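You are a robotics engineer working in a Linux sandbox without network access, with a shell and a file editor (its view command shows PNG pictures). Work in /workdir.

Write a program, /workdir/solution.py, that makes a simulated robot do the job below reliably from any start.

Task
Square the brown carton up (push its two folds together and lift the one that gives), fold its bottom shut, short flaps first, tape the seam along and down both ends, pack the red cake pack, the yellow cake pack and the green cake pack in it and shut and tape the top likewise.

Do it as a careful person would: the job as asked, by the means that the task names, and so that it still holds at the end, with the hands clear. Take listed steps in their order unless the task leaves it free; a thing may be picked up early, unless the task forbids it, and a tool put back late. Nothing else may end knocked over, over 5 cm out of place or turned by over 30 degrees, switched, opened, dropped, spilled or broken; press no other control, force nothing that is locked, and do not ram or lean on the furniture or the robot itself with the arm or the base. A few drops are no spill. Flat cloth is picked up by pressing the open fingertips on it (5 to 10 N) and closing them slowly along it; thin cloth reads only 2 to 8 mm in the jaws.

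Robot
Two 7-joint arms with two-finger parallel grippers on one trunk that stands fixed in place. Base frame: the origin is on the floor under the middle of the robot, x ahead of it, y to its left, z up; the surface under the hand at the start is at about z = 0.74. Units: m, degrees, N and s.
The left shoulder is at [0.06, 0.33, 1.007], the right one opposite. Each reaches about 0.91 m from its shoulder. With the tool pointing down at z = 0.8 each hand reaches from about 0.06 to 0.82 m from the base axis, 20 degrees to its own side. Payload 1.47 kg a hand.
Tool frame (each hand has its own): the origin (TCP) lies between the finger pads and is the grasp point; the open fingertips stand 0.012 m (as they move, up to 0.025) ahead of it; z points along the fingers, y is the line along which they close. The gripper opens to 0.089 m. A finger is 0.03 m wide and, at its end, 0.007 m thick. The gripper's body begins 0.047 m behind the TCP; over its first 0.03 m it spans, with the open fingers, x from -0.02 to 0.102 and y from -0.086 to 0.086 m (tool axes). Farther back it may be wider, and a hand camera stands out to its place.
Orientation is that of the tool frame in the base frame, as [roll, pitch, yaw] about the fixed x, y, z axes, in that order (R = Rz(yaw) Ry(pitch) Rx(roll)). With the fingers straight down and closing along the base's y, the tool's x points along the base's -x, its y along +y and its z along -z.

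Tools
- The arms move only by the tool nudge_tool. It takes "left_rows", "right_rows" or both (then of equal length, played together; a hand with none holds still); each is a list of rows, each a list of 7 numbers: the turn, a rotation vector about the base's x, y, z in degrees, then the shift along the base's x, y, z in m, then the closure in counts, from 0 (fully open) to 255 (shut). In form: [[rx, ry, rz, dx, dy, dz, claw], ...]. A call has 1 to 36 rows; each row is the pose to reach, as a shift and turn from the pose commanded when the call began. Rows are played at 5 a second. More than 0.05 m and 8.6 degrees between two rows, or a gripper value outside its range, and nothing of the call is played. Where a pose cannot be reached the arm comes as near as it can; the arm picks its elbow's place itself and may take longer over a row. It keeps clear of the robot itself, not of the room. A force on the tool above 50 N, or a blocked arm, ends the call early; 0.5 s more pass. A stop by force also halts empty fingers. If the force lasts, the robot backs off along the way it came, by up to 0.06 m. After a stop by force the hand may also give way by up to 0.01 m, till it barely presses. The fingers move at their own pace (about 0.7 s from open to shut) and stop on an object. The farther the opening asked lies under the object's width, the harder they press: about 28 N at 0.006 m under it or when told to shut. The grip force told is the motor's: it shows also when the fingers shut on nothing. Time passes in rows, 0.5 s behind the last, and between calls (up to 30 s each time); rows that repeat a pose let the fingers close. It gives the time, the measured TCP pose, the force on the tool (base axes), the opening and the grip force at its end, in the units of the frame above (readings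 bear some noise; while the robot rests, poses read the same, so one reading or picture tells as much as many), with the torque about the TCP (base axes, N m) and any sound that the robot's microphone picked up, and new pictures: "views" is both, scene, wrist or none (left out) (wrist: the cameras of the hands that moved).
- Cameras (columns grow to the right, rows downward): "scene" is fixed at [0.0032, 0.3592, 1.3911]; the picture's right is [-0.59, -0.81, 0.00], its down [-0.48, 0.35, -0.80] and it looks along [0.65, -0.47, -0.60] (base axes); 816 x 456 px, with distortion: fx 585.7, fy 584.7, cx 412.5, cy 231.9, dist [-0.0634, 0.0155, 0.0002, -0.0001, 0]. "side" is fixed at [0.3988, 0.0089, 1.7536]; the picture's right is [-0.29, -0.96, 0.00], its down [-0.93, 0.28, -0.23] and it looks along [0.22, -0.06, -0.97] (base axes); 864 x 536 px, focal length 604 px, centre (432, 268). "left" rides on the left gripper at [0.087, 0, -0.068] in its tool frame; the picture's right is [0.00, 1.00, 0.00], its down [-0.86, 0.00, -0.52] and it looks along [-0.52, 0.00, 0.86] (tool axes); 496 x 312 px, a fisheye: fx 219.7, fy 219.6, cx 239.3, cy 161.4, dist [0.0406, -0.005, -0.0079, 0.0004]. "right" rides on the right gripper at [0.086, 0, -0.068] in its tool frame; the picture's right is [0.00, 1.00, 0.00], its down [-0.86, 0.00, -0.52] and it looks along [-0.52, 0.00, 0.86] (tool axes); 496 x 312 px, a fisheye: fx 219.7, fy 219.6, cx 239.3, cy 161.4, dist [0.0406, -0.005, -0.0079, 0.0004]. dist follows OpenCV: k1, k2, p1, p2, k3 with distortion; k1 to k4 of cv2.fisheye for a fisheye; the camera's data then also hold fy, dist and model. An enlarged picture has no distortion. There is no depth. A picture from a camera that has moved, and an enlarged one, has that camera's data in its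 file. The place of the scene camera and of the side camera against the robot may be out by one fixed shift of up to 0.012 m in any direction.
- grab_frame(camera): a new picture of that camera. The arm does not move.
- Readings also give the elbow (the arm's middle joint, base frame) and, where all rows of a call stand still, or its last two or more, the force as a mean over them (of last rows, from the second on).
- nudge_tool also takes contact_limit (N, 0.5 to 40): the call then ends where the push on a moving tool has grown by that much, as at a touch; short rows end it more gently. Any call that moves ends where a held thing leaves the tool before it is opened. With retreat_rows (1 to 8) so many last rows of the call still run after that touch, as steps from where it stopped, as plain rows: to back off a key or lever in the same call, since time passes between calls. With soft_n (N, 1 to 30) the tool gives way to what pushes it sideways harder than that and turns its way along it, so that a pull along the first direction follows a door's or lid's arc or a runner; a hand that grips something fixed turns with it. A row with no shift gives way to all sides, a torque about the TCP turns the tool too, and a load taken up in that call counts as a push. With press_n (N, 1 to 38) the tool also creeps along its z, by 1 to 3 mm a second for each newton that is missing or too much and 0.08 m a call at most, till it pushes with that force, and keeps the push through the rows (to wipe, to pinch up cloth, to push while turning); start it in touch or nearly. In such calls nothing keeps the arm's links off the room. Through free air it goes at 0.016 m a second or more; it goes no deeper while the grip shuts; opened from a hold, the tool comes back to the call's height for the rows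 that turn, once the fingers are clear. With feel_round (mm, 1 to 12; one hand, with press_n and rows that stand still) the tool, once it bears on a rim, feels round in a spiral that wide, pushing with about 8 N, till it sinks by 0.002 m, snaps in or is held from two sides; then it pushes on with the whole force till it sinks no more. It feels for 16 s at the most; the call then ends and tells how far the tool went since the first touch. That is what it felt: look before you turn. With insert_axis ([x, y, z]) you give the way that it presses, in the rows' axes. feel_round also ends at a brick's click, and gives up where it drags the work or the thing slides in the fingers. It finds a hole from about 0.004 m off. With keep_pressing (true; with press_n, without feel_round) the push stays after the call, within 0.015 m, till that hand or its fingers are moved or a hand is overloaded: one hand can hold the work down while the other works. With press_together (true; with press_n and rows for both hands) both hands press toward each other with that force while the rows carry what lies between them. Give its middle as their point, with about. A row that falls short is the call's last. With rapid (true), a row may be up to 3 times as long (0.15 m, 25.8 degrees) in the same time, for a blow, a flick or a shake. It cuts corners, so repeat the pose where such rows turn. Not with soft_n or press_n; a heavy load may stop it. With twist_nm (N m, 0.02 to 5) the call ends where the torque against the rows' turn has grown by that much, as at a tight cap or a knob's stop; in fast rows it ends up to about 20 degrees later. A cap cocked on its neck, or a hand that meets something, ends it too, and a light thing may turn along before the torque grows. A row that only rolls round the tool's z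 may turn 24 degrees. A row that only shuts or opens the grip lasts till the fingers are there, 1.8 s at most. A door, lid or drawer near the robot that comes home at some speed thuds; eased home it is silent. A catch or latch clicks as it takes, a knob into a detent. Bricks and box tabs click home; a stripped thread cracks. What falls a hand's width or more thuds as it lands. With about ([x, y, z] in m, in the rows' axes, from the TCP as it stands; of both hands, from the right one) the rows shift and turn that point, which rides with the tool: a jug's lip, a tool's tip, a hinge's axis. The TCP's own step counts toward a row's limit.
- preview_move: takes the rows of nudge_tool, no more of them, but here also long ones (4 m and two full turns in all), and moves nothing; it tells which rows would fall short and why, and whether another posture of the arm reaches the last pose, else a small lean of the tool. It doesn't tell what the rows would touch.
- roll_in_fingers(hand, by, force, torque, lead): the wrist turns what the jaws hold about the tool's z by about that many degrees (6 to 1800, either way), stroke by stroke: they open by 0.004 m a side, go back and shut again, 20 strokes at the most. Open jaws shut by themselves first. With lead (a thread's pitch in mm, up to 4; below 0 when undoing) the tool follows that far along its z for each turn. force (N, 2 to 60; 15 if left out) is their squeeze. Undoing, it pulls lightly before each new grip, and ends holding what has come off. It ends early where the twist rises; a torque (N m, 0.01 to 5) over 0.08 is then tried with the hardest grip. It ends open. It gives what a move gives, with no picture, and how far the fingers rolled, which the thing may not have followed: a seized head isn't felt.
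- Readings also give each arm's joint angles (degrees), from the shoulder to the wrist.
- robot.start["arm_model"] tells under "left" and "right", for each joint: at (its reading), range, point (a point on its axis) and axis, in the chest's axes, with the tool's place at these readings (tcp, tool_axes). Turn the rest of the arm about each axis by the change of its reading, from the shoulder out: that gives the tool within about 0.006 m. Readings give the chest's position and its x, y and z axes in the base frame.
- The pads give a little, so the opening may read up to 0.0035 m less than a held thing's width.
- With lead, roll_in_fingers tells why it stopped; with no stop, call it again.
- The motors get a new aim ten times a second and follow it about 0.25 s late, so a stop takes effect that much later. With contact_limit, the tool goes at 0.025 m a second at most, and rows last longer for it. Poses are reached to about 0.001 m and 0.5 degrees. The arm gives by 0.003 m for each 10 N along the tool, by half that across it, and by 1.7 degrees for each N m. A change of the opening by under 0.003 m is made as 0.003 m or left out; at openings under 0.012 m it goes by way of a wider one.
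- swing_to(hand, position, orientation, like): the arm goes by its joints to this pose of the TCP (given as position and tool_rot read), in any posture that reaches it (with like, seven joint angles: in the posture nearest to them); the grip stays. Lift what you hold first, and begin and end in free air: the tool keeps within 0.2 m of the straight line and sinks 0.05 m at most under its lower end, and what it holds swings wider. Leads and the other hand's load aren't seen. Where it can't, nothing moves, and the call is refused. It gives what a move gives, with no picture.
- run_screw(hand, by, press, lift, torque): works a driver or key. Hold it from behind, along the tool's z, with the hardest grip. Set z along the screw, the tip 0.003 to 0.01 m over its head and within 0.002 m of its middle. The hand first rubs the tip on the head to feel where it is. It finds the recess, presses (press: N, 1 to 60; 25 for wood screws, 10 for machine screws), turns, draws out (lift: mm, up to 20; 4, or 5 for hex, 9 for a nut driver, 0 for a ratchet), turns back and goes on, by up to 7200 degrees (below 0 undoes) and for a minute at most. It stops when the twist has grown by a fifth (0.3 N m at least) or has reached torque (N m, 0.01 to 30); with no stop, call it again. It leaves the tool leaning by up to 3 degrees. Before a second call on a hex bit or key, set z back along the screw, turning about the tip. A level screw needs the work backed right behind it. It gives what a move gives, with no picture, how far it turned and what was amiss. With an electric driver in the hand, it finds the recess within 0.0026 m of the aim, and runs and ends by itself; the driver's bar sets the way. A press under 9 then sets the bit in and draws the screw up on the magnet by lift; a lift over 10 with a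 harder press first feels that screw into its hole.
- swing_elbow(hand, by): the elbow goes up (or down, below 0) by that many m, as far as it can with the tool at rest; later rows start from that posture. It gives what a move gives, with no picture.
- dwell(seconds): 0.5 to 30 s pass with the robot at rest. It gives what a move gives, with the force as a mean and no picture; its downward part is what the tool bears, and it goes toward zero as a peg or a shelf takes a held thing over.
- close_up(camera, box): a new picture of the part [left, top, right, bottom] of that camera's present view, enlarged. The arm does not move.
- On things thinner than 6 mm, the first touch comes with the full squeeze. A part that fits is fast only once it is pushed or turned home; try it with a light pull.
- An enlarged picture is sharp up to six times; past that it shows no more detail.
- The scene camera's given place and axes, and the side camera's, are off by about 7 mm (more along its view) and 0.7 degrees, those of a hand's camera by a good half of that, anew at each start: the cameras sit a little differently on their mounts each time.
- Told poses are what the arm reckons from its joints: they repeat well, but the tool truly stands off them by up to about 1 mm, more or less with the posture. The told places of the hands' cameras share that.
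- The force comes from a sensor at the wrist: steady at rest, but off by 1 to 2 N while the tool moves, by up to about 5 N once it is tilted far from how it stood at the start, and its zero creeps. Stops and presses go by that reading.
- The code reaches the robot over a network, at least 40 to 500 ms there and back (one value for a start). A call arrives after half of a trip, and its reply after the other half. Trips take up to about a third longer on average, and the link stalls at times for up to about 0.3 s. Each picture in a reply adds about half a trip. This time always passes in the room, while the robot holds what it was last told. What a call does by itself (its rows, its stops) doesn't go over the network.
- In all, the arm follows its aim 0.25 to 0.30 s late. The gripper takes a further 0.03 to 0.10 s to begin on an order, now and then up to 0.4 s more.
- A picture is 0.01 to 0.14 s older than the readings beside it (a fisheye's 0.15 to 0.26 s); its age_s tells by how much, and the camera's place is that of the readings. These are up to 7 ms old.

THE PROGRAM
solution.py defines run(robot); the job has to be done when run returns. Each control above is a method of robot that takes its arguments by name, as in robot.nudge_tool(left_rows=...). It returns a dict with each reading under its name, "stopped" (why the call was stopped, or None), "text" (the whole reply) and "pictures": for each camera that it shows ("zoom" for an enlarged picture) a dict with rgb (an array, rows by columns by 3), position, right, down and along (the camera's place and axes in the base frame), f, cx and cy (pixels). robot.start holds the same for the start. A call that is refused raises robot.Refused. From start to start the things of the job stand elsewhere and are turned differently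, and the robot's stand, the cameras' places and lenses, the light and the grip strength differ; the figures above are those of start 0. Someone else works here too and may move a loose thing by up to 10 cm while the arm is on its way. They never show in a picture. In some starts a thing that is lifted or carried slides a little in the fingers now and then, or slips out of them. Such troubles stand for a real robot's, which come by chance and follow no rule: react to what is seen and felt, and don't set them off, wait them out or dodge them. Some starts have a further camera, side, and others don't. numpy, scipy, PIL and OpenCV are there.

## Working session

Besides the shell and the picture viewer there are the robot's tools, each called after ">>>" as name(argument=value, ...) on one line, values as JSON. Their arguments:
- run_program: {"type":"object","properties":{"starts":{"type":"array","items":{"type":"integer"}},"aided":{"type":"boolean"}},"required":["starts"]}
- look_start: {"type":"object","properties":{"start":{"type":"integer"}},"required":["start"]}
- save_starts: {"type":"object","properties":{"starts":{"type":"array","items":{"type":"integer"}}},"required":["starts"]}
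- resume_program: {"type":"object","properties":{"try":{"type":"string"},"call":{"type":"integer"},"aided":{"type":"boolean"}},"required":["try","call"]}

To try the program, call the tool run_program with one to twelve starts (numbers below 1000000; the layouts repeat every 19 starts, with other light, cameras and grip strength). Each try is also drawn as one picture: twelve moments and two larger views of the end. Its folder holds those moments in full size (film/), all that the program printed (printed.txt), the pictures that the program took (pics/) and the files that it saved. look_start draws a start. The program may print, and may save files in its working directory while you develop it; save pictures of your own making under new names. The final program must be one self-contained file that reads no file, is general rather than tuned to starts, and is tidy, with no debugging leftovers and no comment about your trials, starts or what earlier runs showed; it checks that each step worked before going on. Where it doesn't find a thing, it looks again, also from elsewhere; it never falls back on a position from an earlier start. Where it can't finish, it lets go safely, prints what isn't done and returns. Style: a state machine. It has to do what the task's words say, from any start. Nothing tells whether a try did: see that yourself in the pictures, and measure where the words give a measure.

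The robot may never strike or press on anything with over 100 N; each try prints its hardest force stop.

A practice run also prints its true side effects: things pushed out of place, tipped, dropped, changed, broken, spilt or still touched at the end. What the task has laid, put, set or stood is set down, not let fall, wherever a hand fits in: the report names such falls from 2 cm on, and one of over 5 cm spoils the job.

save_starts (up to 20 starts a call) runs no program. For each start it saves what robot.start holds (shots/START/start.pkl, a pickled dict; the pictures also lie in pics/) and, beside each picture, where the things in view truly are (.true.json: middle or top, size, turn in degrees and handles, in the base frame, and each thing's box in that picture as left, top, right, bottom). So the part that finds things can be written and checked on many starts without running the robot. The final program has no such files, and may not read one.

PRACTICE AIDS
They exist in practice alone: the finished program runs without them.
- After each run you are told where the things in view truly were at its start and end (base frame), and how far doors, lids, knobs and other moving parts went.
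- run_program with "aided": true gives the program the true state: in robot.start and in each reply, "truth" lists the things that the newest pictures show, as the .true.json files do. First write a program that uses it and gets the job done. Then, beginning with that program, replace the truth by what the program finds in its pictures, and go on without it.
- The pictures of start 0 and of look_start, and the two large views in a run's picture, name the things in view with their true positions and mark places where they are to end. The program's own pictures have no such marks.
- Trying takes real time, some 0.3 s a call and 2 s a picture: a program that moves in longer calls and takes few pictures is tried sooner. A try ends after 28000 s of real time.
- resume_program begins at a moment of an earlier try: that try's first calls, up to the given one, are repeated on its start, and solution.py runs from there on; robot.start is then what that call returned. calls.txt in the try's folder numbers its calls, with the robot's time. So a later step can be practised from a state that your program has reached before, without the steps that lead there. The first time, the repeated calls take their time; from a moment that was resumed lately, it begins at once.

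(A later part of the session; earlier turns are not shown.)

```bash
cd /workdir && ls -la . dev
```

```text
.:
total 88
drwxr-xr-x  9 agent agent  4096 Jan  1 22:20 .
drwxr-xr-x 22 root  root   4096 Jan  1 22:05 ..
drwxr-xr-x  2 agent agent  4096 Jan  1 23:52 __pycache__
-rw-r--r--  1 agent agent  2850 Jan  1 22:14 cam.py
drwxr-xr-x  2 agent agent  4096 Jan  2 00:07 dev
-rwxr-xr-x  1 agent agent    60 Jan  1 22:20 last.sh
-rwxr-xr-x  1 agent agent   120 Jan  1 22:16 mk.sh
-rw-r--r--  1 agent agent   718 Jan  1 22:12 mont.py
drwxr-xr-x  2 agent agent  4096 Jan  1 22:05 pics
drwxr-xr-x 32 agent agent  4096 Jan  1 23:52 runs
drwxr-xr-x 21 agent agent  4096 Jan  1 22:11 shots
-rw-r--r--  1 agent agent 27814 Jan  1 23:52 solution.py
drwxr-xr-x  3 agent agent  4096 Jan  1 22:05 start0
drwxr-xr-x  2 agent agent  4096 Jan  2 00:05 v

dev:
total 172
drwxr-xr-x 2 agent agent 4096 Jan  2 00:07 .
drwxr-xr-x 9 agent agent 4096 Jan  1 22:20 ..
-rw-r--r-- 1 agent agent 7045 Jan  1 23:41 base0.py
-rw-r--r-- 1 agent agent  897 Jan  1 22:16 e1.py
-rw-r--r-- 1 agent agent  883 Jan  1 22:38 e10.py
-rw-r--r-- 1 agent agent 1518 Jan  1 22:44 e11.py
-rw-r--r-- 1 agent agent 1551 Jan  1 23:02 e12.py
-rw-r--r-- 1 agent agent  371 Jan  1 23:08 e13.py
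-rw-r--r-- 1 agent agent 1727 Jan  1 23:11 e14.py
-rw-r--r-- 1 agent agent  128 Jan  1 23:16 e15.py
-rw-r--r-- 1 agent agent  837 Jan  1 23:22 e16.py
-rw-r--r-- 1 agent agent 1349 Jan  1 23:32 e17.py
-rw-r--r-- 1 agent agent  873 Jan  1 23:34 e18.py
-rw-r--r-- 1 agent agent 1326 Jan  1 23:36 e19.py
-rw-r--r-- 1 agent agent 1360 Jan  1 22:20 e2.py
-rw-r--r-- 1 agent agent  841 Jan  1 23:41 e20.py
-rw-r--r-- 1 agent agent  530 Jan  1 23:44 e21.py
-rw-r--r-- 1 agent agent  445 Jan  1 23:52 e22.py
-rw-r--r-- 1 agent agent  571 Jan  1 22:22 e3.py
-rw-r--r-- 1 agent agent 1372 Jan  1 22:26 e4.py
-rw-r--r-- 1 agent agent  652 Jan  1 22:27 e5.py
-rw-r--r-- 1 agent agent  879 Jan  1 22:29 e6.py
-rw-r--r-- 1 agent agent 1366 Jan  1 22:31 e7.py
-rw-r--r-- 1 agent agent 1442 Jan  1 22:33 e8.py
-rw-r--r-- 1 agent agent 1158 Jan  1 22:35 e9.py
-rw-r--r-- 1 agent agent 7027 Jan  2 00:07 f_eyes.py
-rw-r--r-- 1 agent agent 3603 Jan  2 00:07 f_head.py
-rw-r--r-- 1 agent agent 3721 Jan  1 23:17 fold.py
-rw-r--r-- 1 agent agent 3282 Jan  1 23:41 gun.py
-rw-r--r-- 1 agent agent 3990 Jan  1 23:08 kin.py
-rw-r--r-- 1 agent agent 1571 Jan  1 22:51 lay.py
-rw-r--r-- 1 agent agent 9331 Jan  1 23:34 room.py
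-rw-r--r-- 1 agent agent 1542 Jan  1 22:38 sq.py
-rw-r--r-- 1 agent agent  616 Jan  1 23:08 t0.py
-rw-r--r-- 1 agent agent  763 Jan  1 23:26 t1.py
-rw-r--r-- 1 agent agent 1043 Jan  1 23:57 t2.py
-rw-r--r-- 1 agent agent 1622 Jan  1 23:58 t3.py
-rw-r--r-- 1 agent agent  589 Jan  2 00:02 t4.py
-rw-r--r-- 1 agent agent 2027 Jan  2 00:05 t5.py
```

```bash
cd /workdir && cat dev/f_head.py dev/f_eyes.py
```

```text
"""Square up a flat carton, fold and tape its bottom, pack three cake packs in it, fold and tape its top.

The job is a state machine (class Job). Below it lie the two arms with a clearance model and a planner
(Arm, Hands), and the eyes, which fit models made of boxes to the hand cameras' pictures (View, Thing).
Lengths are in metres, angles in degrees, forces in newtons, all in the base frame unless said otherwise.
"""
import itertools

import cv2
import numpy as np
from scipy.spatial.transform import Rotation

X, Y, Z = EYE = np.eye(3)
HANDS = ('left', 'right')
TABLE = 0.74

# The carton: length and width between its folds, the board, the flaps, and how far their hinges lie from its middle.
LENGTH, WIDTH, BOARD, FLAP = 0.210, 0.160, 0.003, 0.081
LONG_HINGE, SHORT_HINGE = 0.0457, 0.0417
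PACK = np.array([0.135, 0.056, 0.038])
PACKS = ('red', 'yellow', 'green')


class Trouble(Exception):
    """A step did not come out as it should."""


# ---------------------------------------------------------------------------------------------- geometry

def sin(angle):
    return np.sin(np.radians(angle))


def cos(angle):
    return np.cos(np.radians(angle))


def unit(v):
    v = np.asarray(v, float)
    return v / np.linalg.norm(v, axis=-1, keepdims=True)


def turn(axis, angle):
    K = np.cross(EYE, unit(axis))
    return EYE + sin(angle) * K + (1 - cos(angle)) * K @ K


def heading(angle):
    return np.array([cos(angle), sin(angle), 0.0])


def bearing(v):
    return np.degrees(np.arctan2(v[1], v[0]))


def wrap(angle, period=360):
    return (angle + period / 2) % period - period / 2


def frame(z, x_hint):
    """Axes with this z, and x as near to x_hint as can be."""
    z = unit(z)
    x = unit(x_hint - z * (z @ x_hint))
    return np.column_stack([x, np.cross(z, x), z])


def lean(toward, angle):
    """The tool's z when it points down and the wrist leans over in a level direction."""
    return -Z * cos(angle) - toward * sin(angle)


def box(centre, axes, size):
    """A box as a 3 x 5 array: its axes, its centre and its half sizes."""
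    return np.column_stack([axes, centre, np.asarray(size, float) / 2])


def placed(boxes, axes, origin):
    boxes = np.array(boxes, float)
    boxes[:, :, :4] = axes @ boxes[:, :, :4]
    boxes[:, :, 3] += origin
    return boxes


def disc(centre, radius, height):
    return [box(centre, turn(Z, a), [2.01 * radius * cos(11.25), 2.01 * radius * sin(11.25), height])
            for a in np.arange(0, 180, 22.5)]


def corners(boxes):
    signs = np.array(list(itertools.product((-1, 1), repeat=3)))
    return np.concatenate([b[:, 3] + (signs * b[:, 4]) @ b[:, :3].T for b in boxes])


def distance(points, boxes):
    """From each point to the nearest box; below 0 inside."""
    least = np.ones(points.shape[:-1])
    for b in boxes:
        out = np.abs((points - b[:, 3]) @ b[:, :3]) - b[:, 4]
        deepest = np.maximum(np.maximum(out[..., 0], out[..., 1]), out[..., 2])
        out = np.maximum(out, 0)
        least = np.minimum(least, np.sqrt(np.einsum('...i,...i', out, out)) + np.minimum(deepest, 0))
    return least


def first_hit(origin, rays, boxes):
    """How far each ray goes before it meets a box."""
    least = np.full(len(rays), np.inf)
    for b in boxes:
        start, pace = (origin - b[:, 3]) @ b[:, :3], rays @ b[:, :3] + 1e-12
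        one, other = (-b[:, 4] - start) / pace, (b[:, 4] - start) / pace
        enter, leave = np.minimum(one, other).max(1), np.maximum(one, other).min(1)
        least = np.where((enter <= leave) & (enter > 0), np.minimum(least, enter), least)
    return least


# ---------------------------------------------------------------------------------------------- eyes

class Camera:
    """What is learnt about a hand's camera: how it sits on its mount, and how it shows the table's colour."""
    SPREAD = np.array([0.008] * 3 + [0.004] * 3)

    def __init__(self):
        self.error = np.zeros(6)
        self.table_tint = np.array([-0.32, -0.13])


class View:
    """A fisheye picture, its colours sorted into kinds, and the part of it that the robot does not hide."""

    def __init__(self, picture, camera, balls):
        self.camera, self.picture = camera, picture
        self.told_axes = np.column_stack([picture['right'], picture['down'], picture['along']])
        self.focal = np.array([picture['f'], picture['fy']])
        self.middle = np.array([picture['cx'], picture['cy']])
        self.rgb = picture['rgb'].astype(np.float32)
        self.free = self.unhidden(balls)
        self.kinds = self.sort_colours()

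    def pose(self, error=None):
        error = self.camera.error if error is None else error
        return (self.picture['position'] + self.told_axes @ error[3:],
                self.told_axes @ Rotation.from_rotvec(error[:3]).as_matrix())

    def bend(self, angle):
        return angle * np.polyval([*self.picture['dist'][::-1], 1], angle * angle)

    def pixels(self, points):
        origin, axes = self.pose()
        d = (points - origin) @ axes
        off = np.hypot(d[..., 0], d[..., 1]) + 1e-12
        angle = np.minimum(np.arctan2(off, d[..., 2]), 1.4)
        return d[..., :2] * (self.bend(angle) / off)[..., None] * self.focal + self.middle

    def read(self, image, points):
        """The image's values where these points show; 0 outside it."""
        uv = self.pixels(points).reshape(-1, 2).astype(np.float32)
        count = len(uv)
        uv = np.resize(uv, (count // 1024 + 1, 1024, 2))
        values = cv2.remap(image, uv, None, cv2.INTER_LINEAR).reshape(-1, *image.shape[2:])[:count]
        return values.reshape(points.shape[:-1] + image.shape[2:])

    def unhidden(self, balls):
        rows, columns = self.rgb.shape[:2]
        grid = (np.stack(np.meshgrid(np.arange(0.5, columns, 2), np.arange(0.5, rows, 2)), -1) - self.middle) / self.focal
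        off = np.linalg.norm(grid, axis=-1, keepdims=True) + 1e-9
        angles = np.linspace(0, 1.4, 100)
        angle = np.interp(off, self.bend(angles), angles)
        origin, axes = self.pose()
        rays = np.concatenate([grid / off * np.sin(angle), np.cos(angle)], -1) @ axes.T
        free = angle[..., 0] < 1.06
        for *centre, radius in balls:
            to = centre - origin
            if to @ to > (radius + 0.012) ** 2:
                free &= rays @ to < np.sqrt(to @ to - (radius + 0.006) ** 2)
        free = cv2.resize(free.astype(np.float32), (columns, rows), interpolation=cv2.INTER_NEAREST)
        free[:2] = free[-2:] = free[:, :2] = free[:, -2:] = 0
        return free

    def sort_colours(self):
        """Maps from 0 to 1, from red and blue against green, taken relative to the table top."""
        smooth = cv2.GaussianBlur(self.rgb, (0, 0), 0.8) + 8
        tint = np.log(smooth[..., [0, 2]] / smooth[..., 1:2])
        for reach in (0.17, 0.08):
            top = (np.abs(tint - self.camera.table_tint).max(-1) < reach) & (smooth[..., 1] > 45) & (self.free > 0)
            if top.mean() > 0.04:
                self.camera.table_tint = np.median(tint[top], axis=0)
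        red, blue = np.moveaxis(tint - self.camera.table_tint, -1, 0)

        def above(value, low, high):
            return np.clip((value - low) / (high - low), 0, 1).astype(np.float32)

        def around(at_red, at_blue, wide_red, wide_blue):
            return 1 - above(np.hypot((red - at_red) / wide_red, (blue - at_blue) / wide_blue), 0.6, 1.4)

        lit = above(smooth.max(-1), 22, 34)
        table, card = around(0.02, 0, 0.17, 0.10) * lit, around(0.48, -0.17, 0.20, 0.15) * lit
        warm = above(red, 0.2, 0.36) * above(-blue, 0, 0.1)
        return {'table': table, 'card': card, 'carton': warm * (1 - above(red - blue, 1.5, 1.8)) * lit,
                'tape': above(red, 0.5, 0.6) * above(-blue, 0.3, 0.45),
                'pack': (1 - table) * (1 - card),
                'white': around(0.32, 0.08, 0.15, 0.13) * above(smooth[..., 1], 60, 90),
                'blue': above(blue - red / 2, 0.15, 0.35) * above(blue, 0.1, 0.25) * lit,
                'red': above(red + blue / 2, 0.55, 0.8),
                'yellow': above(-blue - red, 0, 0.2) * above(red, 0.2, 0.35),
                'green': above(-blue - red / 2, 0.08, 0.22) * (1 - above(red, 0.1, 0.25))}


def shown(views, kind, points):
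    """For each point, how much it shows in that kind of colour, summed over the views, and how many views see it."""
    sums = sum(v.read(np.dstack([v.kinds[kind] * v.free, v.free]), points) for v in views)
    return sums[..., 0], sums[..., 1]


class Thing:
    """A model made of boxes. Its numbers begin with x, y and yaw; spread tells how far each may be off."""
    kind = sought = None
    spread = np.array([0.05, 0.05, 20])
    yaws = np.arange(-180, 0, 6)

    def __init__(self, *numbers):
        self.numbers = np.array(numbers, float)
        self.quality = 0.0

    def shape(self, numbers):
        raise NotImplementedError

    def pose(self, numbers=None):
        x, y, yaw = (self.numbers if numbers is None else numbers)[:3]
        return turn(Z, yaw), np.array([x, y, TABLE])

    def boxes(self, numbers=None):
        """The parts whose outline is looked for."""
        numbers = self.numbers if numbers is None else numbers
        return placed(self.shape(numbers), *self.pose(numbers))

    def covers(self):
        """Other parts of it, which may hide that outline."""
        return []

    def solid(self):
        return [*self.boxes(), *self.covers()]

    def marks(self, boxes):
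        """Places along the edges of the boxes: the box, the edge's axis, and the place from -1 to 1 on each axis."""
        found = []
        for i, b in enumerate(boxes):
            for axis in range(3):
                count = int(round(b[axis, 4] / 0.005))
                for signs in itertools.product((-1, 1), repeat=2):
                    found += [[i, axis, *np.insert(np.array(signs, float), axis, (2 * k + 1) / count - 1)]
                              for k in range(count)]
        return np.array(found)

    def candidates(self, views, table, count=4):
        """The places on the table where most of the model shows in its colour."""
        boxes = np.array(self.shape(self.numbers))
        points = edge_points(boxes, self.marks(boxes))[0]
        points = points[np.random.default_rng(0).permutation(len(points))[:90]]
        middle = points.mean(0)
        points = middle + (points - middle) * 0.92
        spots = table.spots(0.008)
        for _ in range(2):
            hits, seen = shown(views, self.sought, spots[:, None] + points[:12] * Z + TABLE * Z * 0)
            break
        return spots
```

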